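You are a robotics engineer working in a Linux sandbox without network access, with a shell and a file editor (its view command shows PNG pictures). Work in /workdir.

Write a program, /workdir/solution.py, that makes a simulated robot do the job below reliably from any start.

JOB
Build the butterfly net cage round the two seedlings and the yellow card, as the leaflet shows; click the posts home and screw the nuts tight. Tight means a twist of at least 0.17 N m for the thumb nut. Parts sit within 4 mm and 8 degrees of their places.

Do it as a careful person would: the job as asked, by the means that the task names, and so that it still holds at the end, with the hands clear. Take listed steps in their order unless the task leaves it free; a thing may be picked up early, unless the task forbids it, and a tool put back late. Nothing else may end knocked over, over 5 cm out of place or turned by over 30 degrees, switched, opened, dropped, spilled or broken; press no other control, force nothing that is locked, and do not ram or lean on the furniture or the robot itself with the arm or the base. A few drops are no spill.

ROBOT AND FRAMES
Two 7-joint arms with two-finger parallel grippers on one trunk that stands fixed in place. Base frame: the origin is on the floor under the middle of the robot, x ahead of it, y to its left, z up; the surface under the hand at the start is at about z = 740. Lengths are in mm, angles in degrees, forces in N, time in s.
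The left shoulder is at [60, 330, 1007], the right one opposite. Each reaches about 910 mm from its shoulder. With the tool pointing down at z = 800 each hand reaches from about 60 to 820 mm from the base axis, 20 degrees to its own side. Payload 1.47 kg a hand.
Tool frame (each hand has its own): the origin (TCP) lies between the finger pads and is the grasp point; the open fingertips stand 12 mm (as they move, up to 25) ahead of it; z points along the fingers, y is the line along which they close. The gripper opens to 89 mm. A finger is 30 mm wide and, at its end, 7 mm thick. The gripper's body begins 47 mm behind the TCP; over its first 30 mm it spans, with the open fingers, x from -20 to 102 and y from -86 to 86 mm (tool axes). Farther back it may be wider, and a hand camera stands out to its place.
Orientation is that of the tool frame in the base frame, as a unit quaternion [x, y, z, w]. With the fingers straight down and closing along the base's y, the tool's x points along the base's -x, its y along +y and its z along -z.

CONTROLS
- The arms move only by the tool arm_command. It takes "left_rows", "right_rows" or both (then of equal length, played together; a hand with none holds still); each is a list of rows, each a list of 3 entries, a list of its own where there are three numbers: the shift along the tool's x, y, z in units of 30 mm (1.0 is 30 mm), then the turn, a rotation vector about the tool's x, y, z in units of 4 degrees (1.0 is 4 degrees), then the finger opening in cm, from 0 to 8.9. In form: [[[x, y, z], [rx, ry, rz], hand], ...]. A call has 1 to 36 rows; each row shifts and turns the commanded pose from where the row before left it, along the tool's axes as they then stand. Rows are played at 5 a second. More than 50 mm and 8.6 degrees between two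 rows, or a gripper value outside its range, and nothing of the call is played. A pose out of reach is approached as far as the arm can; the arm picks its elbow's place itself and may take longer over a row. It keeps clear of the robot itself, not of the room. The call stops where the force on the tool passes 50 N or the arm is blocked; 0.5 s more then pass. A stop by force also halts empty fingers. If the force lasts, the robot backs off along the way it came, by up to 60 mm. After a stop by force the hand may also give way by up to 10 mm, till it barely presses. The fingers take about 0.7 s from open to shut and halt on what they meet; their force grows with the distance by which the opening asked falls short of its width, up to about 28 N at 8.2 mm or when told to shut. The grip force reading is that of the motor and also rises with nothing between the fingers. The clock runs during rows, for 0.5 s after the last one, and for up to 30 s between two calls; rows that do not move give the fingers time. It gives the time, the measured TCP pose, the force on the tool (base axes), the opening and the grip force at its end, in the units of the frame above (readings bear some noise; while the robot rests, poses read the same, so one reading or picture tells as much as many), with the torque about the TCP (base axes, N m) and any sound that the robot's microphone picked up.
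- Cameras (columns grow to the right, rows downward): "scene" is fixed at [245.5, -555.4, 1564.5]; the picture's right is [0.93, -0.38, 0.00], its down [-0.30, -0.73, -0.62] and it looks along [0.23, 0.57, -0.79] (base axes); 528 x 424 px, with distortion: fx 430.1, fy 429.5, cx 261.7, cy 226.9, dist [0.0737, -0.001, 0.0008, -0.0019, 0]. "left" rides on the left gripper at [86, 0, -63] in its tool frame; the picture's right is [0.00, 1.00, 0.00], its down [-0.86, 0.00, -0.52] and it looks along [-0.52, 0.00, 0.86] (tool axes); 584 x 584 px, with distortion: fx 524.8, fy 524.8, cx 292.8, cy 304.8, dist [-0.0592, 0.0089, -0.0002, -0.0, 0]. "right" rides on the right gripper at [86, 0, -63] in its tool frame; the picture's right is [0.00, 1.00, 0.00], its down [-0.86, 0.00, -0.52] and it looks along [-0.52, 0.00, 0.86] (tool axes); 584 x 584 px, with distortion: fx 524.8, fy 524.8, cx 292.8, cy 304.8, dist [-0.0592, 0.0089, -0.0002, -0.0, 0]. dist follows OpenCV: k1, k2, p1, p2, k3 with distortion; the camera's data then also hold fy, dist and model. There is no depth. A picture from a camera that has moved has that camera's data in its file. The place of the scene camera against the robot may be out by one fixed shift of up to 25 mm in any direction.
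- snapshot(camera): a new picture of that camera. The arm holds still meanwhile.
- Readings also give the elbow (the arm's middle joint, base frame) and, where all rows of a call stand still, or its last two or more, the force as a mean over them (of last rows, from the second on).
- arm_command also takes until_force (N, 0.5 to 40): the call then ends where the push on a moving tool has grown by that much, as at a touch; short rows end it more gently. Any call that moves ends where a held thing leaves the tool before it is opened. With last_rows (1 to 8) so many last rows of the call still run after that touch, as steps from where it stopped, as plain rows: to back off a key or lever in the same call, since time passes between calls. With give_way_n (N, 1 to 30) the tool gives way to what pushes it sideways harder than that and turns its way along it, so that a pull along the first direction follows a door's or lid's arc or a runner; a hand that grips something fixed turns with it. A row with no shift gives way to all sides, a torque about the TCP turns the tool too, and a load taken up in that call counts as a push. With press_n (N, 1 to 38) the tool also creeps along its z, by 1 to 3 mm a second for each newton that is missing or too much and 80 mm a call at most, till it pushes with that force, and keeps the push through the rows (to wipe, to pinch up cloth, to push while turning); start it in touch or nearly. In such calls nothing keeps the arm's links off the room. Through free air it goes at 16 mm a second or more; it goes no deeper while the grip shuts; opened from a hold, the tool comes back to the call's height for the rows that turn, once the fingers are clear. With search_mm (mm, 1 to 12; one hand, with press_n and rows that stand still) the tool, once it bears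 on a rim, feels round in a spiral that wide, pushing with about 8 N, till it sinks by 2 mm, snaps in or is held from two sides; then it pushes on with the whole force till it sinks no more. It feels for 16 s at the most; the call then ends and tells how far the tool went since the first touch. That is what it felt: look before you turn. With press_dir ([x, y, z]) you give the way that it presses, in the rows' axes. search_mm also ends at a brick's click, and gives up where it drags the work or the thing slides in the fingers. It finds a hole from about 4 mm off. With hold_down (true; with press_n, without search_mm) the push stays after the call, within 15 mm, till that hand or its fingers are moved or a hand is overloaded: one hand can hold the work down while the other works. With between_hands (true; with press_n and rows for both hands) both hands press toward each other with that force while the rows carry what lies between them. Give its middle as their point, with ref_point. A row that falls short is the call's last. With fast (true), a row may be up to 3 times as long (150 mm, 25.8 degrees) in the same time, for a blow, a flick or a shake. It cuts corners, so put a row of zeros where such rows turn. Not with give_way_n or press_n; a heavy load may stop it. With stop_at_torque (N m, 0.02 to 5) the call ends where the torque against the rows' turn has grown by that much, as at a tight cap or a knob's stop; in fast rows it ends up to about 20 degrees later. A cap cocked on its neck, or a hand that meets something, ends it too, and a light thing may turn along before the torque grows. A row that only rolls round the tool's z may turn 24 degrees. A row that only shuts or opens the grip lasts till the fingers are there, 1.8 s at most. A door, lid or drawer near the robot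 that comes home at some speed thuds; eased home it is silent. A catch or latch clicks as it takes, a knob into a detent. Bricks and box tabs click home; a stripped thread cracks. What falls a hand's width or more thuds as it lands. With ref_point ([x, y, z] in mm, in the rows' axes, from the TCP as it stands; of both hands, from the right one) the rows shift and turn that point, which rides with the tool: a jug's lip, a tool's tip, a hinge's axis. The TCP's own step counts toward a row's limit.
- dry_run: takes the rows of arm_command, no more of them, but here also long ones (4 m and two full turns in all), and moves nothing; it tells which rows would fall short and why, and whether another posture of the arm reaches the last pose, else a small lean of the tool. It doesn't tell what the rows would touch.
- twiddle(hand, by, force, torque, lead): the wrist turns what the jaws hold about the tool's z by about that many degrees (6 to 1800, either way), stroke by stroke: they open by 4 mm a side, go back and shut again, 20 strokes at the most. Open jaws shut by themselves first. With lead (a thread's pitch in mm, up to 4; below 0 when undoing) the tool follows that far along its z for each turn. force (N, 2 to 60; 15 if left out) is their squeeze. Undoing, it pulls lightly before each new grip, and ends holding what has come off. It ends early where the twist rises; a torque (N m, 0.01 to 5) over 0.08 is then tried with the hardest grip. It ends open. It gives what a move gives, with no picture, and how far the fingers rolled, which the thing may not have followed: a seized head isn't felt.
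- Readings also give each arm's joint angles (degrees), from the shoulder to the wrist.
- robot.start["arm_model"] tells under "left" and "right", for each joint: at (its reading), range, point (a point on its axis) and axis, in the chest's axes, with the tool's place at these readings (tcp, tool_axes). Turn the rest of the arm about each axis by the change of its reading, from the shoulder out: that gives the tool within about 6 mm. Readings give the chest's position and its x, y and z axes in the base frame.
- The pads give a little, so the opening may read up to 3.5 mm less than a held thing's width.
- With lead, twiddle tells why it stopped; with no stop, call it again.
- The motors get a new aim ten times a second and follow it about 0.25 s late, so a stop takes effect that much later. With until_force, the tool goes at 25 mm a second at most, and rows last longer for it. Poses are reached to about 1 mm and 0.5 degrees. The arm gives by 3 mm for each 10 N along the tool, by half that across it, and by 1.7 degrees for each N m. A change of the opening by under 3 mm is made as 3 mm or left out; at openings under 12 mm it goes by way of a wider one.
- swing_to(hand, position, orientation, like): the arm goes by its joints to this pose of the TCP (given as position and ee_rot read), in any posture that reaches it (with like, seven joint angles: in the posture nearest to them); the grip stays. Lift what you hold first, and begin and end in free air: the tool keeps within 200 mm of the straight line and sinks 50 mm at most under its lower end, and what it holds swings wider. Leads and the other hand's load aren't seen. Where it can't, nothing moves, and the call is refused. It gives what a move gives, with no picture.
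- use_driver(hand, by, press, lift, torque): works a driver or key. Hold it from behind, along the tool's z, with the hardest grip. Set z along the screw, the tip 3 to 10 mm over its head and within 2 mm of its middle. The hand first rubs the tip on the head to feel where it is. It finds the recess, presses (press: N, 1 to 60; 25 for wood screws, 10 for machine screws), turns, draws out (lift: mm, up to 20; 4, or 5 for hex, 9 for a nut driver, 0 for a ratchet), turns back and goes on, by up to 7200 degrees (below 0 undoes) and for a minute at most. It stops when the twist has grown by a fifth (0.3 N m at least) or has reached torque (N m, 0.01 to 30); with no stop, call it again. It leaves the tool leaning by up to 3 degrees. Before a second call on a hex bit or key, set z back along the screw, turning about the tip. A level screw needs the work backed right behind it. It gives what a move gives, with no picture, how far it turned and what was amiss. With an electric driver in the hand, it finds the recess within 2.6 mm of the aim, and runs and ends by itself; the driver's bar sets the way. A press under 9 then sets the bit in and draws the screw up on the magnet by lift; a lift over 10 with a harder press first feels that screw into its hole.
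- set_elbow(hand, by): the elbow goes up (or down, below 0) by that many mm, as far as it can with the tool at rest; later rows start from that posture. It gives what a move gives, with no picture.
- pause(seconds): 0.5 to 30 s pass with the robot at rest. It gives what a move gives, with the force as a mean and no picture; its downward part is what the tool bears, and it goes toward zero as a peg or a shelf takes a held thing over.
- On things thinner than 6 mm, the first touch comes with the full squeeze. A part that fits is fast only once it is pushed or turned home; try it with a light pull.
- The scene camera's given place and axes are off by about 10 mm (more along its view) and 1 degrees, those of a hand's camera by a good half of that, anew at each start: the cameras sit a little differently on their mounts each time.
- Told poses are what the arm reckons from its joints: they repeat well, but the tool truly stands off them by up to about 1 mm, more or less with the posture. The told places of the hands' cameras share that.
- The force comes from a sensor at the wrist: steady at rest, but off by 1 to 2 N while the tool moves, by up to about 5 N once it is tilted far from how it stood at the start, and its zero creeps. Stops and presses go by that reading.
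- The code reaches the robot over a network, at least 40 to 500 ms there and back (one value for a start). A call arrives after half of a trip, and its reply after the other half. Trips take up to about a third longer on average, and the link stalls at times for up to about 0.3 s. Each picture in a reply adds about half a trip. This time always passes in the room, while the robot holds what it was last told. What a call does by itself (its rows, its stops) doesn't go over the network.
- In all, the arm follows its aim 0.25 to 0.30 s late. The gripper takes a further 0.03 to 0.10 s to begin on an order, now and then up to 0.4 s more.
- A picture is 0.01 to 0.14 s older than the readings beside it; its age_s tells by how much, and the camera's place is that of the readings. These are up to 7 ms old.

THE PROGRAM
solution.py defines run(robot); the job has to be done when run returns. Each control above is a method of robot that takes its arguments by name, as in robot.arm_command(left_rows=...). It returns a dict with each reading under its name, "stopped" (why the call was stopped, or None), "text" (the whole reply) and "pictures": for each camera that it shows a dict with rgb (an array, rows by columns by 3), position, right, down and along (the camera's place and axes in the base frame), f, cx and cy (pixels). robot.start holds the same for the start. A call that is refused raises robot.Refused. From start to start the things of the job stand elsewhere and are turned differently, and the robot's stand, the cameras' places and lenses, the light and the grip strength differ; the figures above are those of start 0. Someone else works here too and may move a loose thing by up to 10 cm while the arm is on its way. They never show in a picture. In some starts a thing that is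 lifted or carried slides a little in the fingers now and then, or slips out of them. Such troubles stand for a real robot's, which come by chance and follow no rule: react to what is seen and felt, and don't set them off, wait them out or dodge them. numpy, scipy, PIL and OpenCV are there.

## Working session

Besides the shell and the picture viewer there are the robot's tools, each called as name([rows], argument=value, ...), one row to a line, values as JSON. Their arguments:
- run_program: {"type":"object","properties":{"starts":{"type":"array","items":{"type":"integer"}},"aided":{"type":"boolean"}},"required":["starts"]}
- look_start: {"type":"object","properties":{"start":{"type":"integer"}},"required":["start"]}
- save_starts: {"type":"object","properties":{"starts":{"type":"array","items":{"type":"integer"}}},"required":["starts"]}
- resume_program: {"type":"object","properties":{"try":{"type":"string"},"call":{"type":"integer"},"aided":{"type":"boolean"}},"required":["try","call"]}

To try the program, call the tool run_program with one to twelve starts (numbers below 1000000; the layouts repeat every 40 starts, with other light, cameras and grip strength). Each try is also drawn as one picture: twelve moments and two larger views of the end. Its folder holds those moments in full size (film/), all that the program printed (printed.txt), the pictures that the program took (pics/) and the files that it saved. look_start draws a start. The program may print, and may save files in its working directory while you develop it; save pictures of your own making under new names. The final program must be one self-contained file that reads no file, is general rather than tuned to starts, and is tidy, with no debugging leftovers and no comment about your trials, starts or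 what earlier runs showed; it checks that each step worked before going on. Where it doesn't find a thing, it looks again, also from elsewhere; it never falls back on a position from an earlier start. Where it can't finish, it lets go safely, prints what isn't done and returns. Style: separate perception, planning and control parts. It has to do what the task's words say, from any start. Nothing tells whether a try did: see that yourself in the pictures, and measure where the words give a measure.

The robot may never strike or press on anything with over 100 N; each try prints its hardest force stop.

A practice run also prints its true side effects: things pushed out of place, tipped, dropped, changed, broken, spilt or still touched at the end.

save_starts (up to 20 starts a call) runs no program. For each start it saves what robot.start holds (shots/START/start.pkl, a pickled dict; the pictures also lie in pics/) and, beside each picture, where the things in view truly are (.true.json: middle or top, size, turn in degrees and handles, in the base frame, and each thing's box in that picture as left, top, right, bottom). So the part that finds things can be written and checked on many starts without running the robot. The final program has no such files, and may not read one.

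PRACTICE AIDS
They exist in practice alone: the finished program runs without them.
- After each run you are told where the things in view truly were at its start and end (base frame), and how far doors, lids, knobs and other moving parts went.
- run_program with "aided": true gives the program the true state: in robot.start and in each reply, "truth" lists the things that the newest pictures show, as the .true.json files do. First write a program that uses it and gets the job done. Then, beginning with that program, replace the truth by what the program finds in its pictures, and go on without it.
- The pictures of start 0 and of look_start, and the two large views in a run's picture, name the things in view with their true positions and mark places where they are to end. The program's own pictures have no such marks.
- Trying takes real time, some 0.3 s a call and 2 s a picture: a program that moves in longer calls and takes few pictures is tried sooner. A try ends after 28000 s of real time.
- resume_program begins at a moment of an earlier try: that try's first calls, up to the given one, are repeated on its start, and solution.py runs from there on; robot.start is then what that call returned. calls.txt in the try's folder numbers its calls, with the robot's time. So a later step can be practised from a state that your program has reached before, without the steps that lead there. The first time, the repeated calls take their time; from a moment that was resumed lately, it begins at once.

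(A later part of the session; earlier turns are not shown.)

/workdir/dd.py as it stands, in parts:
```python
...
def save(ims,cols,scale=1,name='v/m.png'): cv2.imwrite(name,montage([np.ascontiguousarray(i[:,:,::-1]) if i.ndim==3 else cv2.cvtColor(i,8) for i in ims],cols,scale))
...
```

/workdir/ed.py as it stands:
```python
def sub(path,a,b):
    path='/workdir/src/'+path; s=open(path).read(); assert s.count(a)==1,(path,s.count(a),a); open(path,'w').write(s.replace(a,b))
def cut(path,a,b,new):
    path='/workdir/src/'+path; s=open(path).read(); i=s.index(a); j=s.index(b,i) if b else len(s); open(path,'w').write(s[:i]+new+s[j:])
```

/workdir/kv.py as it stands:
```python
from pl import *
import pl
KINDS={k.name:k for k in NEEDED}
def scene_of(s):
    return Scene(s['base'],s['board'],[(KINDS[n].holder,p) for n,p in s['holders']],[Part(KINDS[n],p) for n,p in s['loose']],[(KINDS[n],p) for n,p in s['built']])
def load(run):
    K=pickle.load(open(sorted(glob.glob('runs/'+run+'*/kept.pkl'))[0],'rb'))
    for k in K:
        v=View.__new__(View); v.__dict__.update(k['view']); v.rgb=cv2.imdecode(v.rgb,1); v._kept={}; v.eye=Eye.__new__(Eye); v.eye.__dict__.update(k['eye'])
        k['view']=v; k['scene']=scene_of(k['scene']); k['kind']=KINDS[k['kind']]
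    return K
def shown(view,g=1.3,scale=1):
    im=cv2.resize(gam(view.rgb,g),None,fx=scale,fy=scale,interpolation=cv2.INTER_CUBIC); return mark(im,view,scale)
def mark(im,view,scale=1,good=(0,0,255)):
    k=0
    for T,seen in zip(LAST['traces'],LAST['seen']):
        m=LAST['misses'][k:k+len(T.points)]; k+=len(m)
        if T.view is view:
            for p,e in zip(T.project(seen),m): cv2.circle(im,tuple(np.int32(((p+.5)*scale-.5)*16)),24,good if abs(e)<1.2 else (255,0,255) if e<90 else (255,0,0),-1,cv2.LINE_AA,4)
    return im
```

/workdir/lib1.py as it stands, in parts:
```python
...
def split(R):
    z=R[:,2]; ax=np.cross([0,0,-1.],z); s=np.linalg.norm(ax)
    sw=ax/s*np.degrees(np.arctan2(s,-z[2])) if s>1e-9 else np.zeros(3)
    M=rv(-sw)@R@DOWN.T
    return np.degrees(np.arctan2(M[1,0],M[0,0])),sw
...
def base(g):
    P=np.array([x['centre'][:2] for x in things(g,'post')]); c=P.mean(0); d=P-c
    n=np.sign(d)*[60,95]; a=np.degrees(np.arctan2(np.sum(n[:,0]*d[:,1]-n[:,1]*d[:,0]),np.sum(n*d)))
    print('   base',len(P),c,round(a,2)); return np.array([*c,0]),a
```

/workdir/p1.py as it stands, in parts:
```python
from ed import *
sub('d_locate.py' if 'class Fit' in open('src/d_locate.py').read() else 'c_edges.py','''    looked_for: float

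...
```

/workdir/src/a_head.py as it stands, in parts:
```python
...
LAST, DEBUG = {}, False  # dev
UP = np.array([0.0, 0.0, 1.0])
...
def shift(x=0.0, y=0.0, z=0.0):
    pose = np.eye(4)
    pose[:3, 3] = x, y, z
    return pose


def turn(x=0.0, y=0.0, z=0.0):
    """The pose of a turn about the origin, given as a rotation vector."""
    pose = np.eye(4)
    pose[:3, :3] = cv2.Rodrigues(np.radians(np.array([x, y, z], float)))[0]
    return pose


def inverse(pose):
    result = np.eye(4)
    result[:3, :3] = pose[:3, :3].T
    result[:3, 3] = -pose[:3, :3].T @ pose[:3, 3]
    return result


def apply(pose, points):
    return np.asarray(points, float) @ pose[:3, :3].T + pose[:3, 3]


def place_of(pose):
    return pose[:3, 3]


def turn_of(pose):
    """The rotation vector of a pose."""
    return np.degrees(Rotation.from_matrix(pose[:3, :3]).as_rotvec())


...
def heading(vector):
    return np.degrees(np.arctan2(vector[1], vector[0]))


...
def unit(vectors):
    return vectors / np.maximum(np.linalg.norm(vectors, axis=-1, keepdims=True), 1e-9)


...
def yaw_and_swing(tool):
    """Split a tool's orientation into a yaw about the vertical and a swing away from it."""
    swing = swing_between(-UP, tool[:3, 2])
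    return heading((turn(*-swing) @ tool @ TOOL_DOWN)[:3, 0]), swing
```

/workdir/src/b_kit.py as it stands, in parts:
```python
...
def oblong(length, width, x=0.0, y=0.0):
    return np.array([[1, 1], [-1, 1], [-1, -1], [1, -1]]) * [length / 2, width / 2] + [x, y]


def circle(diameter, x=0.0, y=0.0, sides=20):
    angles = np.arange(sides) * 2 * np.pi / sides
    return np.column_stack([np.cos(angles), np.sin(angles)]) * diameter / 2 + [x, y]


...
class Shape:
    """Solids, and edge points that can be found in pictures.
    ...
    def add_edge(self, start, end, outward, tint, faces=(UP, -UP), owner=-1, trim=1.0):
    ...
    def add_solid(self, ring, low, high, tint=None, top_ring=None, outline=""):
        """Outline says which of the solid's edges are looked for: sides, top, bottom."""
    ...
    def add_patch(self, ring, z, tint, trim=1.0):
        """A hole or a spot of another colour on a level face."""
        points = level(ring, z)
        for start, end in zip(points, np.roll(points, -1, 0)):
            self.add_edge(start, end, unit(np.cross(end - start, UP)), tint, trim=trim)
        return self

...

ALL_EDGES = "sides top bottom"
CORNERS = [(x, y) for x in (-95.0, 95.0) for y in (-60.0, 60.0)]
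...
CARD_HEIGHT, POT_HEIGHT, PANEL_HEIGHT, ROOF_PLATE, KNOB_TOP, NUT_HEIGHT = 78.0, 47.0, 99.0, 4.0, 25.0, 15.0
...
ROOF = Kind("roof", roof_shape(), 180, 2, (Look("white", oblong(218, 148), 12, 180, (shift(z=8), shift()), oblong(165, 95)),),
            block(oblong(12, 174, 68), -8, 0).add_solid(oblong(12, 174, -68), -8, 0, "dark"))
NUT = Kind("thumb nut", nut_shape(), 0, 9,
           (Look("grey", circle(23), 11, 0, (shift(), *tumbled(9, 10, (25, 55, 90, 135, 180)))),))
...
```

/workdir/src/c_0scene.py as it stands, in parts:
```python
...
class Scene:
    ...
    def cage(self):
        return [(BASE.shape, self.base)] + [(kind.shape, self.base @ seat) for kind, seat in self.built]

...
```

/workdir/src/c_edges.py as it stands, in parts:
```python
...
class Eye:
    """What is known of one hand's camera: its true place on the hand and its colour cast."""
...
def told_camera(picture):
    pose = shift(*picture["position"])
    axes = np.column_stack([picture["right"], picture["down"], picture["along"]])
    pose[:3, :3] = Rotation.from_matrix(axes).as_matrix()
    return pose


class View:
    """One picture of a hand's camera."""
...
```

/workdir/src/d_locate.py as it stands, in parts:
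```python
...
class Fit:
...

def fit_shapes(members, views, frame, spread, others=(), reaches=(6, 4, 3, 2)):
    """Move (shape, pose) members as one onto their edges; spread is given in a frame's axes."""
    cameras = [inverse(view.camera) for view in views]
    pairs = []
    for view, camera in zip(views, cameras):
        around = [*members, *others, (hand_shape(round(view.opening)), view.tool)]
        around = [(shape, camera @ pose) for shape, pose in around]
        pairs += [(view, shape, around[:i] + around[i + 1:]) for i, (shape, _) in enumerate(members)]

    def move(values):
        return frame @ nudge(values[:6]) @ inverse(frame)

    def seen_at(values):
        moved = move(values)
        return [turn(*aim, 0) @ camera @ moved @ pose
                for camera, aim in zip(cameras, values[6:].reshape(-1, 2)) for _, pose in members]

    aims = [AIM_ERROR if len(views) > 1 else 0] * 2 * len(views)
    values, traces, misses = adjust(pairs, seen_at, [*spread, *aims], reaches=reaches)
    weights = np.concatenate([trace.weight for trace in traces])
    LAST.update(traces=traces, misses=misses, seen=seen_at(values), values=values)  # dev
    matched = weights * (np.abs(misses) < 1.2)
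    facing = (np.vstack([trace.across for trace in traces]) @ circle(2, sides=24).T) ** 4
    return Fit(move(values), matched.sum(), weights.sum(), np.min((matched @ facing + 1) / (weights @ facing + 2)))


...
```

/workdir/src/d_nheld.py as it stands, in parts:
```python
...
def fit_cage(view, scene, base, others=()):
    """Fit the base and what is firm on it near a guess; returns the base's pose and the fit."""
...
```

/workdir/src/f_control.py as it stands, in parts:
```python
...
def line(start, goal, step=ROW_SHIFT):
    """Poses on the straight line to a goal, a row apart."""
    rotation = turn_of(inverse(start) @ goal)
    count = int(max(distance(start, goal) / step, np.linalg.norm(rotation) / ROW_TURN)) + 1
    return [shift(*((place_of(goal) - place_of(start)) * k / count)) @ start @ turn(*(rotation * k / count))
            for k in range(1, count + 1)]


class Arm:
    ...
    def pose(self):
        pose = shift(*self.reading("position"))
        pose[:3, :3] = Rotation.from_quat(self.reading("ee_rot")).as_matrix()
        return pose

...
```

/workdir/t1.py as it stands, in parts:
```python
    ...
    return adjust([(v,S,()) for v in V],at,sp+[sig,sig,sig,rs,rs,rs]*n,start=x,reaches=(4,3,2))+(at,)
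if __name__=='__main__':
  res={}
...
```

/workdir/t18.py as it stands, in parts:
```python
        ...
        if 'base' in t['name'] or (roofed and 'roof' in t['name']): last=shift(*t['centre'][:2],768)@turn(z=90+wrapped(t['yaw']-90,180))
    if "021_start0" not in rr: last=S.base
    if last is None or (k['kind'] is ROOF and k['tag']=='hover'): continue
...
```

```bash
cd /workdir; sed -n '/take thumb/,$p' runs/023_start14/log.txt | cut -c1-175 | head -75
```

```text
#480 t697 take thumb nut left -0.20 [454.9 444.2 778.4] -162.00 [ 0. -0.  0.]
#484 t710 examined thumb nut [0.96 0.85/43] [1.3 0.6 0. ] [0. 0. 0.]
#492 t720 gripped 23.70 [ 0.4 -0.3 -0.2] [-1.1  0.6 -0.2]
#496 t726 held [0.73 0.61/20] [ 0.1  0.  -0.4] [-0.  0. -0.] 23.70
#496 t726 cage [0.71 0.33/94] [-0.6  0.1  0.4] 0.12
#503 t734 lowered 8.35 [ 0.4 -0.4  0.3] [-0.3  0.   8.3]
#504 t736 pressed 8.15 [-0.3 -0.6  3.7]
#510 t742 cage [0.97 0.91/246] [1.  1.4 0.1] -0.09
#510 t742 seated thumb nut [0.30 0.20/13] [-1.  -0.7 -1.2] [ 0.2 -0.3 -0. ]
#515 t746 cage [0.72 0.60/128] [-1.2 -1.  -0.4] -0.20
#515 t746 tighten left 144 -126.39 [ 0. -0.  0.]
#524 t764 stroke 0 144.24 -0.00 0.04 [-1.1 -2.4  0. ] 24.00 [-0.7 -0.6 -0.6] None
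#527 t775 stroke 1 288.47 -0.00 0.00 [-0.4  2.4  0.7] 22.70 [0.2 0.6 0.1] None
#529 t786 stroke 2 432.22 -0.00 -0.01 [ 0.5  0.7 -0.4] 24.00 [0.5 0.8 0.2] None
#535 t800 stroke 3 576.46 0.01 -0.03 [1.5 1.4 2.2] 25.00 [0.2 0.6 0. ] None
#542 t815 stroke 4 720.69 0.00 -0.01 [ 0.1  0.1 -0.2] 25.00 [ 0.5  0.5 -0.1] None
#549 t831 stroke 5 864.77 -0.00 0.03 [ 2.1  2.4 -0.1] 24.00 [ 0.1  0.8 -0.8] None
#555 t846 stroke 6 1008.52 -0.00 0.04 [1.9 2.7 0.4] 23.00 [ 0.2  1.7 -0.1] None
#562 t861 stroke 7 1152.59 0.01 0.02 [-0.1  0.4  2.3] 24.30 [ 0.6  0.4 -0.1] None
#569 t876 stroke 8 1296.58 0.00 0.02 [ 1.8  2.6 -0.5] 25.00 [ 0.5  0.7 -0.5] None
#576 t890    reply arm_command None stopped in row 19 (left hand): the torque grew by the amount asked; the commanded pose is now the measured one
#576 t890 stroke 9 1415.77 0.00 -0.05 [ 0.8  1.3 -0.1] 25.00 [ 0.2  1.  -0.4] stopped in row 19 (left hand): the torque grew by the amount
#577 t891    slow 1418.41 -0.020 [ 0.6  0.5 -0.2]
#578 t893    slow 1421.46 0.070 [0.5 0.3 0. ]
#579 t894    slow 1424.23 0.060 [ 0.5  0.1 -0.4]
#580 t896    slow 1427.58 0.080 [ 0.4  0.3 -0.2]
#581 t897    slow 1430.52 0.059 [0.8 0.1 0. ]
#582 t898    slow 1433.36 0.070 [ 0.1 -0.1 -0.2]
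#583 t900    slow 1436.36 0.120 [ 0.2  0.4 -0.2]
#584 t901    slow 1439.20 0.130 [ 0.2 -0.1 -0.2]
#587 t906    reply arm_command None stopped in row 4 (left hand): the torque grew by the amount asked; the commanded pose is now the measured one
#587 t906 stroke 10 1440.32 -0.00 -0.09 [0.1 0.4 0.3] 24.30 [0.2 0.2 0.3] stopped in row 4 (left hand): the torque grew by the amount 
#588 t908    slow 1442.99 0.130 [ 0.6 -0.1 -0.3]
#589 t909    slow 1446.12 0.130 [-0.1  0.2 -0.1]
#590 t911    slow 1448.89 0.170 [ 0.3  0.5 -0.2]
#591 t912    slow 1451.82 0.160 [0.1 0.2 0.2]
#592 t913    slow 1454.87 0.200 [ 0.4  0.2 -0.3]
#593 t915    slow 1457.73 0.210 [ 0.1  0.  -0.2]
#594 t916    slow 1460.63 0.220 [-0.1  0.2 -0.1]
#595 t918    slow 1463.83 0.280 [ 0.2 -0.3 -0.5]
#601 t923 cage [0.87 0.61/242] [1.4 1.6 0.2] -0.03
#601 t923 screwed 1463.83 [0.83 0.66/34] [-0.5  0.  -0.2]
#602 t923 take thumb nut left -0.30 [338.8 251.7 778.4] 162.00 [ 0. -0.  0.]
#606 t931 examined thumb nut [0.98 0.90/44] [ 1.2 -0.3  0. ] [0. 0. 0.]
#611 t938 gripped 25.00 [ 0.5  0.  -0.3] [-0.1  0.3 -0.3]
#615 t944 held [0.67 0.57/21] [-0.5  0.2 -0.1] [0.5 1.5 0. ] 25.00
#615 t944 cage [0.78 0.72/88] [ 0.3 -1.4  0.7] 0.03
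#618 t948 lowered 8.48 [0.  0.6 0. ] [0.1 0.  8.5]
#619 t950 pressed 3.08 [ 1.2 -0.3 -2.6]
#625 t955 cage [0.77 0.53/124] [0.3 1.4 1.5] -0.12
#625 t955 seated thumb nut [0.84 0.74/37] [-2.7  1.2 -1.6] [-0.2 -0.   0. ]
#630 t962 cage [0.42 0.37/59] [1.6 3.9 1.6] 0.32
#630 t962 MISHAP no hand can look there
#635 t965 cage [0.55 0.50/78] [1.9 3.9 1.1] 0.18
#635 t965 MISHAP no hand can look there
#640 t968 cage [0.53 0.46/75] [2.1 4.6 2.6] 0.18
#640 t968 MISHAP no hand can look there
```

```bash
cd /workdir && for s in 1 0 29; do echo == $s; sed -n '/take thumb.*/,$p' runs/023_start$s/log.txt | grep -A100 "seated roof" | grep -v "stroke [0-7] " | cut -c1-135 | head -50 | awk '/slow/{printf "%s:%s ",$4,$5; next} {print}'; done; 
```

```text
== 1
#539 t990 seated roof [0.99 0.98/286] [-0.  -0.   0.1] [ 0.2 -0.   0. ]
#540 t990 take thumb nut left -0.00 [592.1 499.7 777.2] -162.00 [ 0. -0.  0.]
#544 t1002 examined thumb nut [1.00 0.94/45] [ 2.6 -3.3  0. ] [0. 0. 0.]
#544 t1002 MISHAP a thumb nut is a little off
#545 t1002 take thumb nut left -0.00 [594.7 496.4 777.2] -162.00 [ 0. -0.  0.]
#549 t1010 examined thumb nut [0.98 0.89/44] [-0.4  0.2  0. ] [0. 0. 0.]
#559 t1027 gripped 24.40 [0.7 0.1 0.2] [-0.3 -0.   0.2]
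#563 t1034 held [0.71 0.59/21] [-0.2 -0.1 -0.4] [-0.1  0.3 -0. ] 24.40
#563 t1034 cage [0.62 0.54/61] [-1.2  0.4 -0. ] -0.50
#565 t1038 lowered 9.27 [-0.1 -0.3  0.2] [-0.3 -0.2  9.3]
#566 t1041 pressed 9.17 [-0.6 -0.8  4.1]
#572 t1049 cage [1.00 0.97/150] [ 1.2 -0.3  0.3] 0.42
#572 t1049 seated thumb nut [0.87 0.75/38] [-0.5  1.6  2.4] [-0.3 -0.1  0. ]
#577 t1058 cage [0.75 0.55/180] [-0.4 -0.  -0.2] 0.06
#577 t1058 tighten left 144 -109.50 [ 0.  0. -0.]
#626 t1200 stroke 8 1296.17 -0.01 -0.02 [0.4 0.1 0. ] 24.80 [0.4 0.6 0.4] None
#630 t1213    reply arm_command None stopped in row 19 (left hand): the torque grew by the amount asked; the commanded pose is now the 
#630 t1213 stroke 9 1421.25 -0.00 -0.06 [1.4 1.4 1.2] 24.40 [-0.5  1.2 -0.3] stopped in row 19 (left hand): the torque grew by the amou
1424.12:0.069 1427.14:0.069 1429.97:0.137 1432.96:0.119 1435.69:0.109 1438.65:0.130 #643 t1236    reply arm_command None stopped in row 4 (left hand): the torque grew by the amount asked; the commanded pose is now the m
#643 t1236 stroke 10 1439.80 -0.00 -0.09 [0.2 1.2 1.1] 23.20 [0.3 1.  0.5] stopped in row 4 (left hand): the torque grew by the amount 
1442.12:0.109 1445.36:0.080 1447.93:0.170 1450.96:0.170 1453.93:0.190 1457.16:0.210 1459.83:0.230 1462.96:0.260 1465.79:0.240 1468.77:0.300 #659 t1262 cage [0.93 0.89/127] [1.  2.6 1. ] -0.57
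#659 t1262 screwed 1468.77 [0.89 0.73/39] [-0.7  1.   0.4]
#660 t1262 take thumb nut left 0.40 [514.5 445.3 779.8] -162.00 [  4.6 -14.3   0. ]
#664 t1272 examined thumb nut [0.93 0.85/41] [ 2.1 -2.3  0. ] [0. 0. 0.]
#671 t1284 gripped 23.70 [0.5 0.3 0.1] [-0.3 -0.2  0.4]
#675 t1292 held [0.73 0.65/24] [0.2 0.2 3.2] [-2.5  7.9 -0. ] 23.70
#675 t1292 cage [0.80 0.74/35] [ 1.9 -0.8  0.3] -0.19
#679 t1300 lowered 7.99 [0.2 0.4 0.9] [-0.2  0.   8. ]
#680 t1302 pressed 7.89 [-1.6  1.4  5.2]
#686 t1310 cage [0.60 0.41/92] [2.3 0.5 1.5] -0.01
#686 t1310 seated thumb nut [0.50 0.48/15] [-0.1  5.9 -6. ] [ 0.1  0.1 -0. ]
#691 t1319 cage [0.48 0.34/44] [ 1.8 -0.1  1.4] 0.05
#691 t1319 MISHAP no hand can look there
#696 t1324 cage [0.50 0.36/46] [2.1 0.  1.3] 0.06
== 0
#502 t809 seated roof [0.99 0.97/276] [-0.  -0.   0.1] [ 0.1 -0.1 -0. ]
#505 t821 take thumb nut right -0.20 [358.7  61.6 777.4] -126.00 [ 0. -0.  0.]
#509 t829 examined thumb nut [0.91 0.79/40] [ 1.8 -0.1  0. ] [0. 0. 0.]
#523 t846 gripped 24.80 [0.6 0.5 0.5] [0.1 0.  0.3]
#527 t853 held [0.66 0.59/22] [-0.2 -0.1 -0. ] [-0.2  0.1 -0. ] 24.80
#527 t853 cage [0.64 0.53/83] [-0.6 -0.   0.2] 0.34
#531 t859 lowered 3.68 [0.1 1.1 0.5] [-0.8 -0.1  3.7]
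#532 t861 pressed 3.68 [0.7 1.2 4.6]
#538 t867 cage [0.93 0.81/197] [ 1.  -0.7  0.4] -0.27
#538 t867 seated thumb nut [0.77 0.69/34] [0.9 1.1 3.1] [-0.3  0.1  0. ]
#543 t876 cage [0.94 0.85/92] [0.4 0.3 0.3] 0.03
#543 t876 tighten right 144 -89.60 [-0.  0.  0.]
#592 t1004 stroke 8 1296.94 -0.01 -0.00 [-0.4  0.6  0.3] 24.80 [ 0.4 -0.2 -0.5] None
#595 t1015    reply arm_command None stopped in row 19 (right hand): the torque grew by the amount asked; the commanded pose is now the
#595 t1015 stroke 9 1422.61 -0.01 -0.03 [0.3 1.4 0.2] 24.00 [-0.4  0.3 -0.7] stopped in row 19 (right hand): the torque grew by the amo
1425.40:0.069 1428.20:0.089 1431.13:0.049 1434.37:0.119 1437.39:0.070 1440.31:0.119 #604 t1029    reply arm_command None stopped in row 4 (right hand): the torque grew by the amount asked; the commanded pose is now the 
#604 t1029 stroke 10 1440.71 -0.01 -0.12 [0.2 1.1 0. ] 23.20 [ 0.3 -0.1 -0.1] stopped in row 4 (right hand): the torque grew by the amo
1443.47:0.060 1446.39:0.130 1449.31:0.060 1452.32:0.179 1455.26:0.130 1458.21:0.120 1461.08:0.220 1464.13:0.140 1467.21:0.169 1470.30:0.180 1473.33:0.239 1476.05:0.309 #622 t1053 cage [0.65 0.50/117] [ 1.7 -0.8  0.2] 0.16
#622 t1053 screwed 1476.05 [0.68 0.45/30] [ 1.2  1.1 -0. ]
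#623 t1053 take thumb nut right -0.30 [341.9 187.9 777.4] -126.00 [ 0. -0.  0.]
#627 t1063 examined thumb nut [0.98 0.89/44] [ 1.8 -0.4  0. ] [0. 0. 0.]
#635 t1074 gripped 24.80 [-0.2  0.6  0.1] [ 0.1  0.4 -0.3]
#639 t1079 held [0.57 0.44/18] [-0.4 -0.5  0.7] [-0.  0.  0.] 24.80
#639 t1079 cage [0.73 0.58/56] [-0.   2.1  0.1] -0.01
#641 t1083 lowered 10.26 [0.  0.9 0.7] [ 0.5  0.8 10.3]
#642 t1085 pressed 10.26 [0.  1.5 4.1]
#643 t1086    reply arm_command thud None
#648 t1091 cage [0.67 0.53/75] [0.1 1.3 0.7] -0.04
#648 t1091 seated thumb nut [0.18 0.19/7] [-4.7  0.7 -2. ] [-0.1  0.1  0. ]
#653 t1097 cage [0.51 0.37/81] [-0.2  5.9  0. ] -0.38
#653 t1097 MISHAP no hand can look there
#658 t1100 cage [0.52 0.39/82] [-0.2  5.8 -0.1] -0.36
== 29
```

```bash
cd /workdir && cat > t19.py <<'E'
from kv import *
import json
def pic_view(run,call,K):
    f=glob.glob('runs/%s/pics/%03d_*.png'%(run,call))[0]; j=json.load(open(f[:-4]+'.json')); side=f[:-4].split('_')[-1]
    j['rgb']=cv2.imread(f)[:,:,::-1].copy(); e=Eye.__new__(Eye); e.__dict__.update(K[-1]['eyes'][side])
    tool=told_camera(j)@inverse(e.told_mount); return View(j,e,place_of(tool),40)
if __name__=='__main__':
    K=load('023_start14'); S=K[-1]['scene']; ims=[]
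    for v in (K[-1]['view'],pic_view('023_start14',630,K)):
        b,f=fit_cage(v,S,S.base); print(f.share,place_of(b),place_of(S.base)); ims.append(shown(v))
        b=shift(518.5,84,768)@turn(z=heading(S.base[:3,0])); cage=replace(S,base=b).cage(); firm=[m for m in cage if m[0] in (ROOF.shape,)]
        f=fit_shapes(firm,[v],b@shift(z=100),[10,10,10,3,3,3],[m for m in cage if m[0] is not ROOF.shape],reaches=(20,12,8,5,3,2)); print(round(f.share,2),place_of(f.move@b@shift(z=100)),turn_of(f.move),yaw_and_swing(v.tool)); ims.append(shown(v))
    save(ims,2,.85)
E
python3 t19.py
```

```text
Traceback (most recent call last):
  File "/workdir/t19.py", line 9, in <module>
    for v in (K[-1]['view'],pic_view('023_start14',630,K)):
                            ~~~~~~~~^^^^^^^^^^^^^^^^^^^^^
  File "/workdir/t19.py", line 4, in pic_view
    f=glob.glob('runs/%s/pics/%03d_*.png'%(run,call))[0]; j=json.load(open(f[:-4]+'.json')); side=f[:-4].split('_')[-1]
      ~~~~~~~~~~~~~~~~~~~~~~~~~~~~~~~~~~~~~~~~~~~~~~~^^^
IndexError: list index out of range
```

View /workdir/v/m.png

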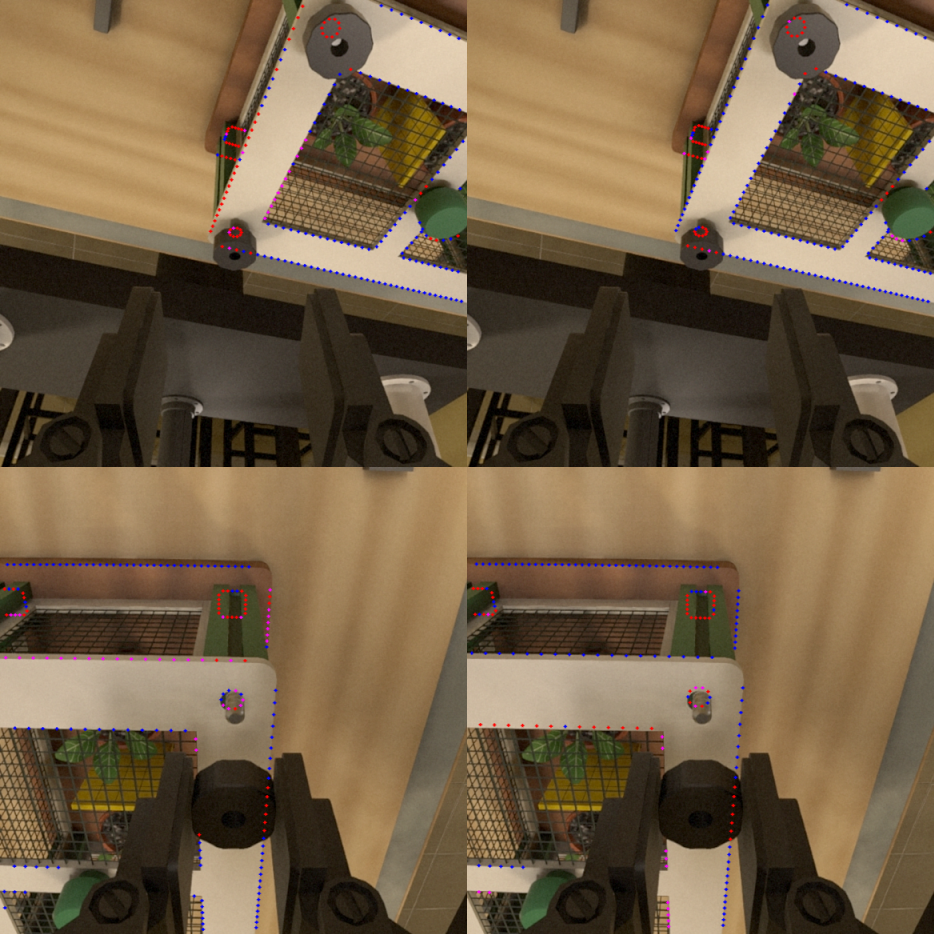

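```bash
cd /workdir && ls runs/023_start14/pics | tail -8 | tr '\n' ' '; sed -i 's/%(run,call))\[0\]/%(run,call-1))[0]/' t19.py; python3 t19.py
```

```text
679_left.json 679_left.png 685_left.json 685_left.png 690_left.json 690_left.png 695_left.json 695_left.png Traceback (most recent call last):
  File "/workdir/t19.py", line 9, in <module>
    for v in (K[-1]['view'],pic_view('023_start14',630,K)):
                            ~~~~~~~~^^^^^^^^^^^^^^^^^^^^^
  File "/workdir/t19.py", line 4, in pic_view
    f=glob.glob('runs/%s/pics/%03d_*.png'%(run,call-1))[0]; j=json.load(open(f[:-4]+'.json')); side=f[:-4].split('_')[-1]
      ~~~~~~~~~~~~~~~~~~~~~~~~~~~~~~~~~~~~~~~~~~~~~~~~~^^^
IndexError: list index out of range
```

View /workdir/v/m.png

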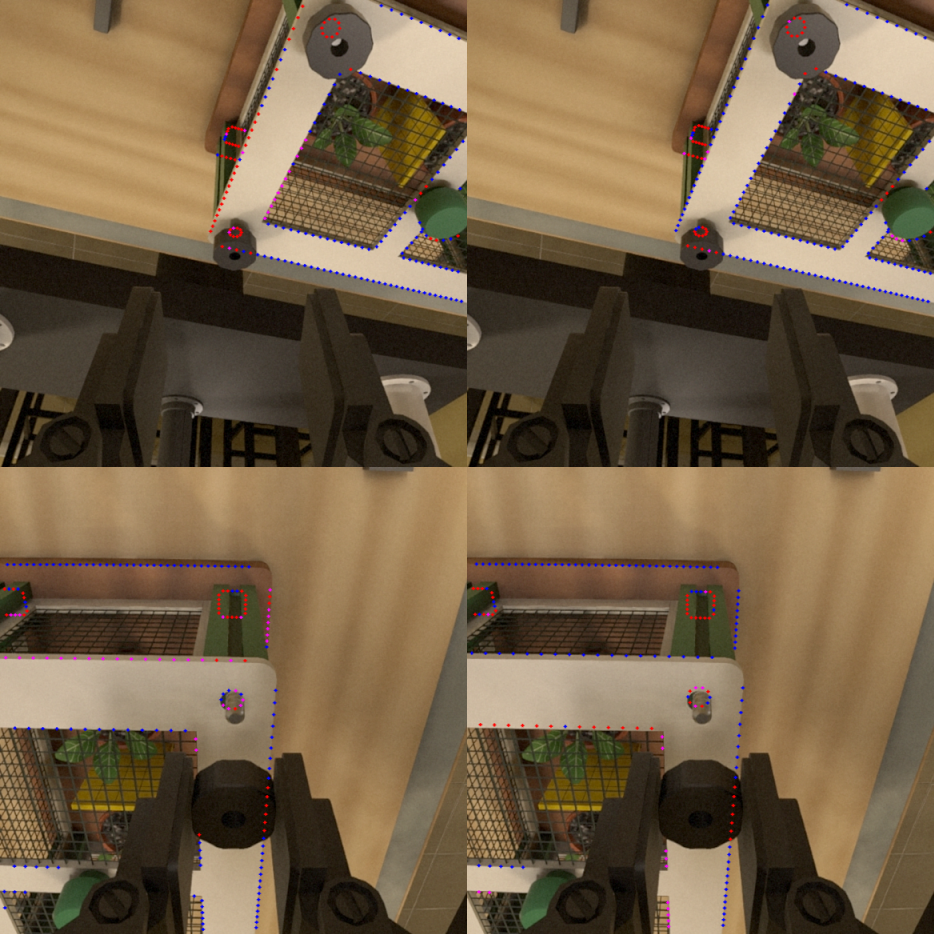

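```bash
cd /workdir && python3 - <<'E'
s=open('t19.py').read()
s=s.replace("glob.glob('runs/%s/pics/%03d_*.png'%(run,call-1))[0]","sorted(glob.glob('runs/%s/pics/*.png'%run))[call]").replace("630,K","-3,K")
open('t19.py','w').write(s)
E
python3 t19.py && cp v/m.png v/m2.png
```

```text
0.2561669238391878 [519.71  85.04 771.81] [519.94  85.58 770.9 ]
0.97 [519.84  84.09 869.38] [-0.29 -0.12 -0.04] (np.float64(146.44962902982633), array([ -8.29, -12.72,   0.  ]))
0.4193356870940288 [522.16  90.01 773.77] [519.94  85.58 770.9 ]
0.82 [521.52  84.32 868.69] [ 0.26  0.7  -0.22] (np.float64(-144.60529196046863), array([ 0.03, -0.1 ,  0.  ]))
```

View /workdir/v/m2.png

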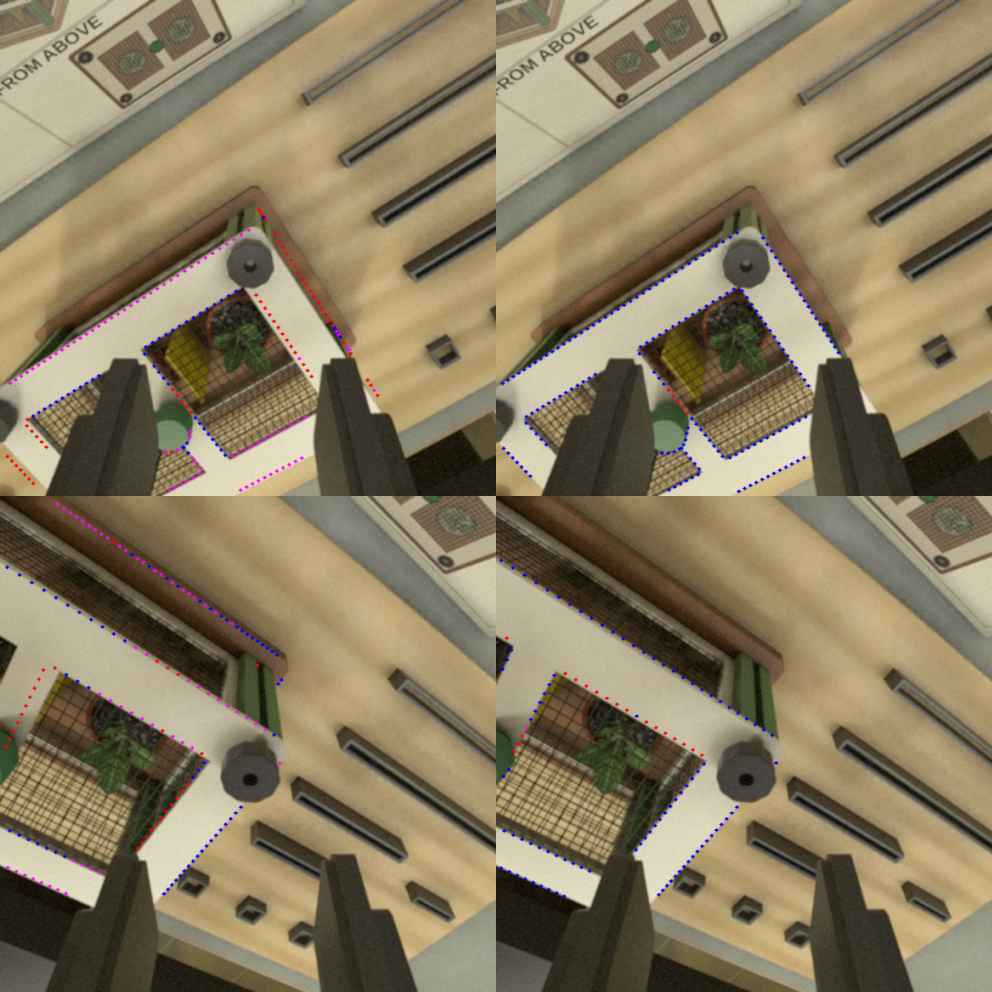

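```bash
cd /workdir && cat > t20.py <<'E'
from t19 import *
def roof(zb,zo,w=73.3,h=95.4):
    shape = Shape(5.0).add_solid(oblong(218, 148), 0, ROOF_PLATE, "white")
    shape.add_patch(oblong(218, 148), ROOF_PLATE, "white", trim=8)
    for x in (-45.9, 45.9):
        P=oblong(w, h, x)
        if zb is None: shape.add_patch(P,ROOF_PLATE,'dark'); continue
        for a,b in zip(P,np.roll(P,-1,0)):
            out=unit(np.cross([*(b-a),0],UP))
            shape.add_edge((*a,4),(*b,4),out,'dark',(UP,-out)); shape.add_edge((*a,zb),(*b,zb),out,'dark',(-out,-UP))
    return shape.add_solid(circle(24.6), KNOB_TOP - 12, KNOB_TOP, "green", outline="sides top")
D=[]
for r in ('023_start14','023_start1/','023_start0','023_start29','021_start0'):
    K=load(r.rstrip('/')) if r[-1]!='/' else load('023_start1/../023_start1')
    for k in K:
        if any(e[0] is ROOF for e in k['scene'].built):
            T=[t for t in k['truth'] if 'roof' in t['name']]; D.append((r,k,T[0] if T else None))
print(len(D),[ (r,T and T['centre']) for r,k,T in D[::4]])
for zb,w,h in ((None,73.3,95.4),(0,73.3,95.4),(2,73.3,95.4),(2,74,96),(0,74,96),(1,74.5,96.5)):
  sh=roof(zb,0,w,h)
  for zs in (0.01,1):
    out=[]
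    for r,k,T in D:
        v=k['view']; S=k['scene']; b=S.base.copy(); b[2,3]=S.board_height+18; P=b@shift(z=100)
        oth=[m for m in replace(S,base=b).cage() if m[0] is NUT.shape]+([(NUT.shape,v.tool@k['held'])] if k['held'] is not None else [])
        f=fit_shapes([(sh,P)],[v],P,[3,3,zs,0,0,1.5],oth,np.geomspace(16,2,5)); m=LAST['misses']; Q=f.move@P
        out.append((f.share,f.weakest,np.sqrt(np.mean(m[np.abs(m)<2]**2)),Q[2,3]-P[2,3],*(Q[:2,3]-T['centre'][:2] if T else (np.nan,np.nan))))
    out=np.array(out); print(zb,w,h,zs,'share',out[:,0].mean().round(2),out[:,0].min().round(2),'weak',out[:,1].mean().round(2),out[:,1].min().round(2),'rms',out[:,2].mean().round(2),'dz',out[:,3].mean().round(1),out[:,3].std().round(1),'err',np.nanmedian(np.hypot(out[:,4],out[:,5])).round(1))
E
python3 - <<'E'
s=open('/workdir/kv.py').read()
s=s.replace("sorted(glob.glob('runs/'+run+'*/kept.pkl'))[0]","sorted(glob.glob('runs/'+run+'/kept.pkl') or glob.glob('runs/'+run+'*/kept.pkl'))[0]")
open('/workdir/kv.py','w').write(s)
E
python3 t20.py
```

```text
29 [('023_start14', [517.0, 84.0, 881.0]), ('023_start14', [518.0, 85.0, 881.0]), ('023_start1/', [663.0, 131.0, 881.0]), ('023_start0', [517.0, -17.0, 881.0]), ('023_start0', [519.0, -18.0, 881.0]), ('023_start29', [508.0, -19.0, 881.0]), ('021_start0', [518.0, -19.0, 881.0]), ('021_start0', [517.0, -19.0, 881.0])]
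None 73.3 95.4 0.01 share 0.73 0.27 weak 0.6 0.18 rms 0.63 dz 0.0 0.0 err 1.1
None 73.3 95.4 1 share 0.76 0.21 weak 0.65 0.09 rms 0.51 dz 1.2 0.9 err 1.5
0 73.3 95.4 0.01 share 0.76 0.21 weak 0.67 0.09 rms 0.53 dz 0.0 0.0 err 1.1
0 73.3 95.4 1 share 0.77 0.17 weak 0.68 0.19 rms 0.48 dz 0.9 0.6 err 1.6
2 73.3 95.4 0.01 share 0.76 0.21 weak 0.67 0.09 rms 0.53 dz 0.0 0.0 err 1.1
2 73.3 95.4 1 share 0.77 0.17 weak 0.68 0.19 rms 0.48 dz 0.9 0.6 err 1.6
2 74 96 0.01 share 0.71 0.15 weak 0.59 0.15 rms 0.65 dz 0.0 0.0 err 1.1
2 74 96 1 share 0.76 0.28 weak 0.67 0.28 rms 0.54 dz 0.9 0.7 err 1.6
0 74 96 0.01 share 0.71 0.15 weak 0.59 0.15 rms 0.65 dz 0.0 0.0 err 1.1
0 74 96 1 share 0.76 0.28 weak 0.67 0.28 rms 0.54 dz 0.9 0.7 err 1.6
1 74.5 96.5 0.01 share 0.66 0.16 weak 0.55 0.09 rms 0.68 dz 0.0 0.0 err 1.2
1 74.5 96.5 1 share 0.73 0.29 weak 0.63 0.3 rms 0.64 dz 1.0 0.7 err 1.5
```

```bash
cd /workdir && python3 - <<'E'
s=open('t20.py').read()
s=s.replace("(-out,-UP))","(-out,-UP),0)").replace("P=b@shift(z=100)\n","\n        if T: b[:2,3]=T['centre'][:2]\n        P=b@shift(z=100)\n")
s=s.replace("((None,73.3,95.4),(0,73.3,95.4),(2,73.3,95.4),(2,74,96),(0,74,96),(1,74.5,96.5))","((None,73.3,95.4),(0,73.3,95.4),(2,73.3,95.4),(0,73,95),(2,73,95),(1,73,95.4))")
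s+='''
print([(D[i][0][4:],D[i][1]['call'],D[i][1]['tag'],o[0].round(2),round(D[i][1]['scene'].board_height,1)) for i,o in enumerate(out) if o[0]<.8])
'''
open('t20.py','w').write(s)
E
python3 t20.py | tail -13; grep -h calibrated runs/023*/log.txt
```

```text
None 73.3 95.4 0.01 share 0.73 0.24 weak 0.61 0.24 rms 0.63 dz 0.0 0.0 err 1.1
None 73.3 95.4 1 share 0.77 0.21 weak 0.65 0.19 rms 0.54 dz 1.2 0.9 err 1.2
0 73.3 95.4 0.01 share 0.69 0.25 weak 0.58 0.22 rms 0.64 dz 0.0 0.0 err 1.0
0 73.3 95.4 1 share 0.71 0.18 weak 0.6 0.13 rms 0.64 dz 1.5 1.4 err 1.5
2 73.3 95.4 0.01 share 0.66 0.15 weak 0.56 0.17 rms 0.69 dz 0.0 0.0 err 1.1
2 73.3 95.4 1 share 0.67 0.17 weak 0.57 0.14 rms 0.68 dz 1.6 1.2 err 1.5
0 73 95 0.01 share 0.68 0.24 weak 0.57 0.19 rms 0.66 dz 0.0 0.0 err 1.0
0 73 95 1 share 0.71 0.23 weak 0.59 0.18 rms 0.67 dz 1.4 1.2 err 1.1
2 73 95 0.01 share 0.68 0.31 weak 0.58 0.22 rms 0.68 dz 0.0 0.0 err 1.0
2 73 95 1 share 0.68 0.23 weak 0.57 0.13 rms 0.69 dz 1.5 1.3 err 1.6
1 73 95.4 0.01 share 0.67 0.3 weak 0.57 0.23 rms 0.69 dz 0.0 0.0 err 0.9
1 73 95.4 1 share 0.67 0.2 weak 0.57 0.07 rms 0.7 dz 1.5 1.3 err 1.5
[('start14', 479, 'seated', np.float64(0.7), np.float64(750.1)), ('start14', 510, 'seated', np.float64(0.76), np.float64(750.1)), ('start14', 601, 'screwed', np.float64(0.75), np.float64(750.1)), ('start14', 625, 'seated', np.float64(0.35), np.float64(750.1)), ('start1/', 539, 'seated', np.float64(0.76), np.float64(748.9)), ('start1/', 563, 'hover', np.float64(0.56), np.float64(748.9)), ('start1/', 659, 'screwed', np.float64(0.63), np.float64(748.9)), ('start1/', 686, 'seated', np.float64(0.45), np.float64(748.9)), ('start0', 527, 'hover', np.float64(0.58), np.float64(749.1)), ('start0', 622, 'screwed', np.float64(0.58), np.float64(749.1)), ('start0', 648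, 'seated', np.float64(0.43), np.float64(749.1)), ('start29', 539, 'hover', np.float64(0.76), np.float64(749.3)), ('start0', 518, 'seated', np.float64(0.79), np.float64(749.0)), ('start0', 544, 'hover', np.float64(0.61), np.float64(749.0)), ('start0', 559, 'seated', np.float64(0.78), np.float64(749.0)), ('start0', 578, 'hover', np.float64(0.58), np.float64(749.0)), ('start0', 593, 'seated', np.float64(0.61), np.float64(749.0)), ('start0', 624, 'seated', np.float64(0.25), np.float64(749.0)), ('start0', 737, 'hover', np.float64(0.2), np.float64(749.0))]
#22 t31 calibrated right 0.82 [513.9 -19.7 767.8] [0.3 5.9 6.8]
#56 t72 calibrated left 0.88 [514.1 -19.6 767.1] [-0.1  4.6 -2.1]
#22 t39 calibrated right 0.92 [664.3 130.3 767.7] [-2.8 -2.6  5. ]
#56 t92 calibrated left 0.81 [664.1 130.2 766.9] [-2.7 -0.4  7.4]
#22 t30 calibrated right 0.81 [514.1  79.9 767. ] [3.6 3.1 8.3]
#56 t68 calibrated left 0.81 [514.8  80.  768.1] [ 3.  -6.2 10.7]
#22 t31 calibrated right 0.89 [513.7 -19.7 767.2] [ 1.5 -1.7 16.5]
#56 t72 calibrated left 0.91 [513.9 -20.  767.3] [-2.  -0.8 -8.1]
```

```bash
cd /workdir && cat > t21.py <<'E'
exec(open('t20.py').read().split("print(len(D)")[0])
sh=roof(None,0); ims=[]
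for r,k,T in D:
    if (r[4:],k['call']) in (('start14',625),('start0',648),('start0',737)):
        v=k['view']; S=k['scene']; b=S.base.copy(); b[2,3]=768; b[:2,3]=T['centre'][:2]; P=b@shift(z=100); print(r,k['call'],heading(b[:3,0]),T['yaw'],b[:3,:3].round(3).tolist())
        for n in (1,2,3,5):
            f=fit_shapes([(sh,P)],[v],P,[3,3,1,0,0,1.5],[],np.geomspace(16,2,5)[:n]); print('  ',n,round(f.share,2),LAST['values'][:6])
        f=fit_shapes([(sh,P)],[v],P,[.001]*6,[],(16,)); im=shown(v); T0=LAST['traces'][0]
        for p,q in zip(T0.pixels,T0.found): cv2.line(im,tuple(np.int32(p)),tuple(np.int32(q)),(0,255,0),1)
        ims.append(im)
save(ims,3,1,name='v/m3.png')
E
python3 t21.py
```

```text
023_start14 625 89.53425132228578 -90.0 [[0.008, -0.995, -0.0], [1.014, 0.01, -0.0], [-0.0, -0.0, 0.989]]
   1 0.21 [ 3.2  -1.52 -0.78  0.    0.   -0.01]
   2 0.61 [ 2.97 -2.95  4.58  0.    0.   -0.07]
   3 0.72 [ 3.3  -3.28  5.64  0.    0.   -0.15]
   5 0.55 [ 3.75 -2.64  4.42  0.    0.   -0.14]
023_start0 648 90.67156277915069 -90.0 [[-0.011, -1.003, 0.0], [0.975, -0.007, 0.0], [0.0, 0.0, 0.99]]
   1 0.46 [ 1.08 -0.64  1.65  0.    0.    0.16]
   2 0.5 [ 0.58 -0.37  1.13  0.    0.   -0.02]
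   3 0.54 [ 0.46 -0.21  0.81  0.    0.   -0.11]
   5 0.51 [-0.09  0.19  0.19  0.    0.   -0.42]
021_start0 737 89.90062786450987 -91.0 [[0.002, -1.058, 0.0], [0.977, 0.005, 0.0], [0.0, 0.0, 0.991]]
   1 0.22 [-7.17 -1.88  5.59  0.    0.   -0.11]
   2 0.6 [-9.99 -1.75  7.17  0.    0.   -0.04]
   3 0.61 [-9.21 -1.6   5.74  0.    0.   -0.05]
   5 0.18 [-5.07 -0.06 -0.14  0.    0.    1.38]
```

```bash
cd /workdir && cat > p3.py <<'E'
from ed import *
f='d_locate.py' if 'def fit_shapes' in open('src/d_locate.py').read() else 'c_edges.py'
sub('a_head.py','''def apply(pose''','''def rigid(pose):
    """A pose rid of rounding errors."""
    return shift(*pose[:3, 3]) @ turn(*turn_of(pose))


def apply(pose''')
sub(f,'''    cameras = [inverse(view.camera) for view in views]
    pairs = []''','''    cameras, frame = [inverse(view.camera) for view in views], rigid(frame)
    pairs = []''')
E
python3 p3.py; sed -i "s/return Scene(s\['base'\]/return Scene(rigid(s['base'])/" kv.py; python3 t20.py | tail -13 | cut -c1-700
```

```text
None 73.3 95.4 0.01 share 0.83 0.46 weak 0.73 0.38 rms 0.58 dz 0.0 0.0 err 0.8
None 73.3 95.4 1 share 0.87 0.62 weak 0.79 0.45 rms 0.41 dz 1.0 0.5 err 0.8
0 73.3 95.4 0.01 share 0.77 0.46 weak 0.66 0.37 rms 0.65 dz 0.0 0.0 err 0.8
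0 73.3 95.4 1 share 0.78 0.57 weak 0.67 0.47 rms 0.58 dz 1.4 1.3 err 1.3
2 73.3 95.4 0.01 share 0.73 0.53 weak 0.62 0.41 rms 0.66 dz 0.0 0.0 err 1.0
2 73.3 95.4 1 share 0.75 0.47 weak 0.66 0.41 rms 0.61 dz 1.5 1.3 err 1.1
0 73 95 0.01 share 0.76 0.43 weak 0.65 0.35 rms 0.66 dz 0.0 0.0 err 0.9
0 73 95 1 share 0.78 0.55 weak 0.69 0.4 rms 0.62 dz 1.3 1.1 err 1.1
2 73 95 0.01 share 0.73 0.46 weak 0.64 0.37 rms 0.69 dz 0.0 0.0 err 0.9
2 73 95 1 share 0.75 0.55 weak 0.65 0.43 rms 0.64 dz 1.6 1.3 err 1.5
1 73 95.4 0.01 share 0.75 0.46 weak 0.66 0.35 rms 0.67 dz 0.0 0.0 err 0.9
1 73 95.4 1 share 0.76 0.55 weak 0.66 0.42 rms 0.64 dz 1.3 1.3 err 1.6
[('start14', 479, 'seated', np.float64(0.7), np.float64(750.1)), ('start14', 510, 'seated', np.float64(0.76), np.float64(750.1)), ('start14', 601, 'screwed', np.float64(0.73), np.float64(750.1)), ('start1/', 539, 'seated', np.float64(0.76), np.float64(748.9)), ('start1/', 563, 'hover', np.float64(0.55), np.float64(748.9)), ('start0', 527, 'hover', np.float64(0.58), np.float64(749.1)), ('start0', 622, 'screwed', np.float64(0.55), np.float64(749.1)), ('start0', 639, 'hover', np.float64(0.75), np.float64(749.1)), ('start29', 539, 'hover', np.float64(0.76), np.float64(749.3)), ('start0', 518, 'seated', np.float64(0.79), np.float64(749.0)), ('start0', 544, 'hover', np.float64(0.59), np.float64(74
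```

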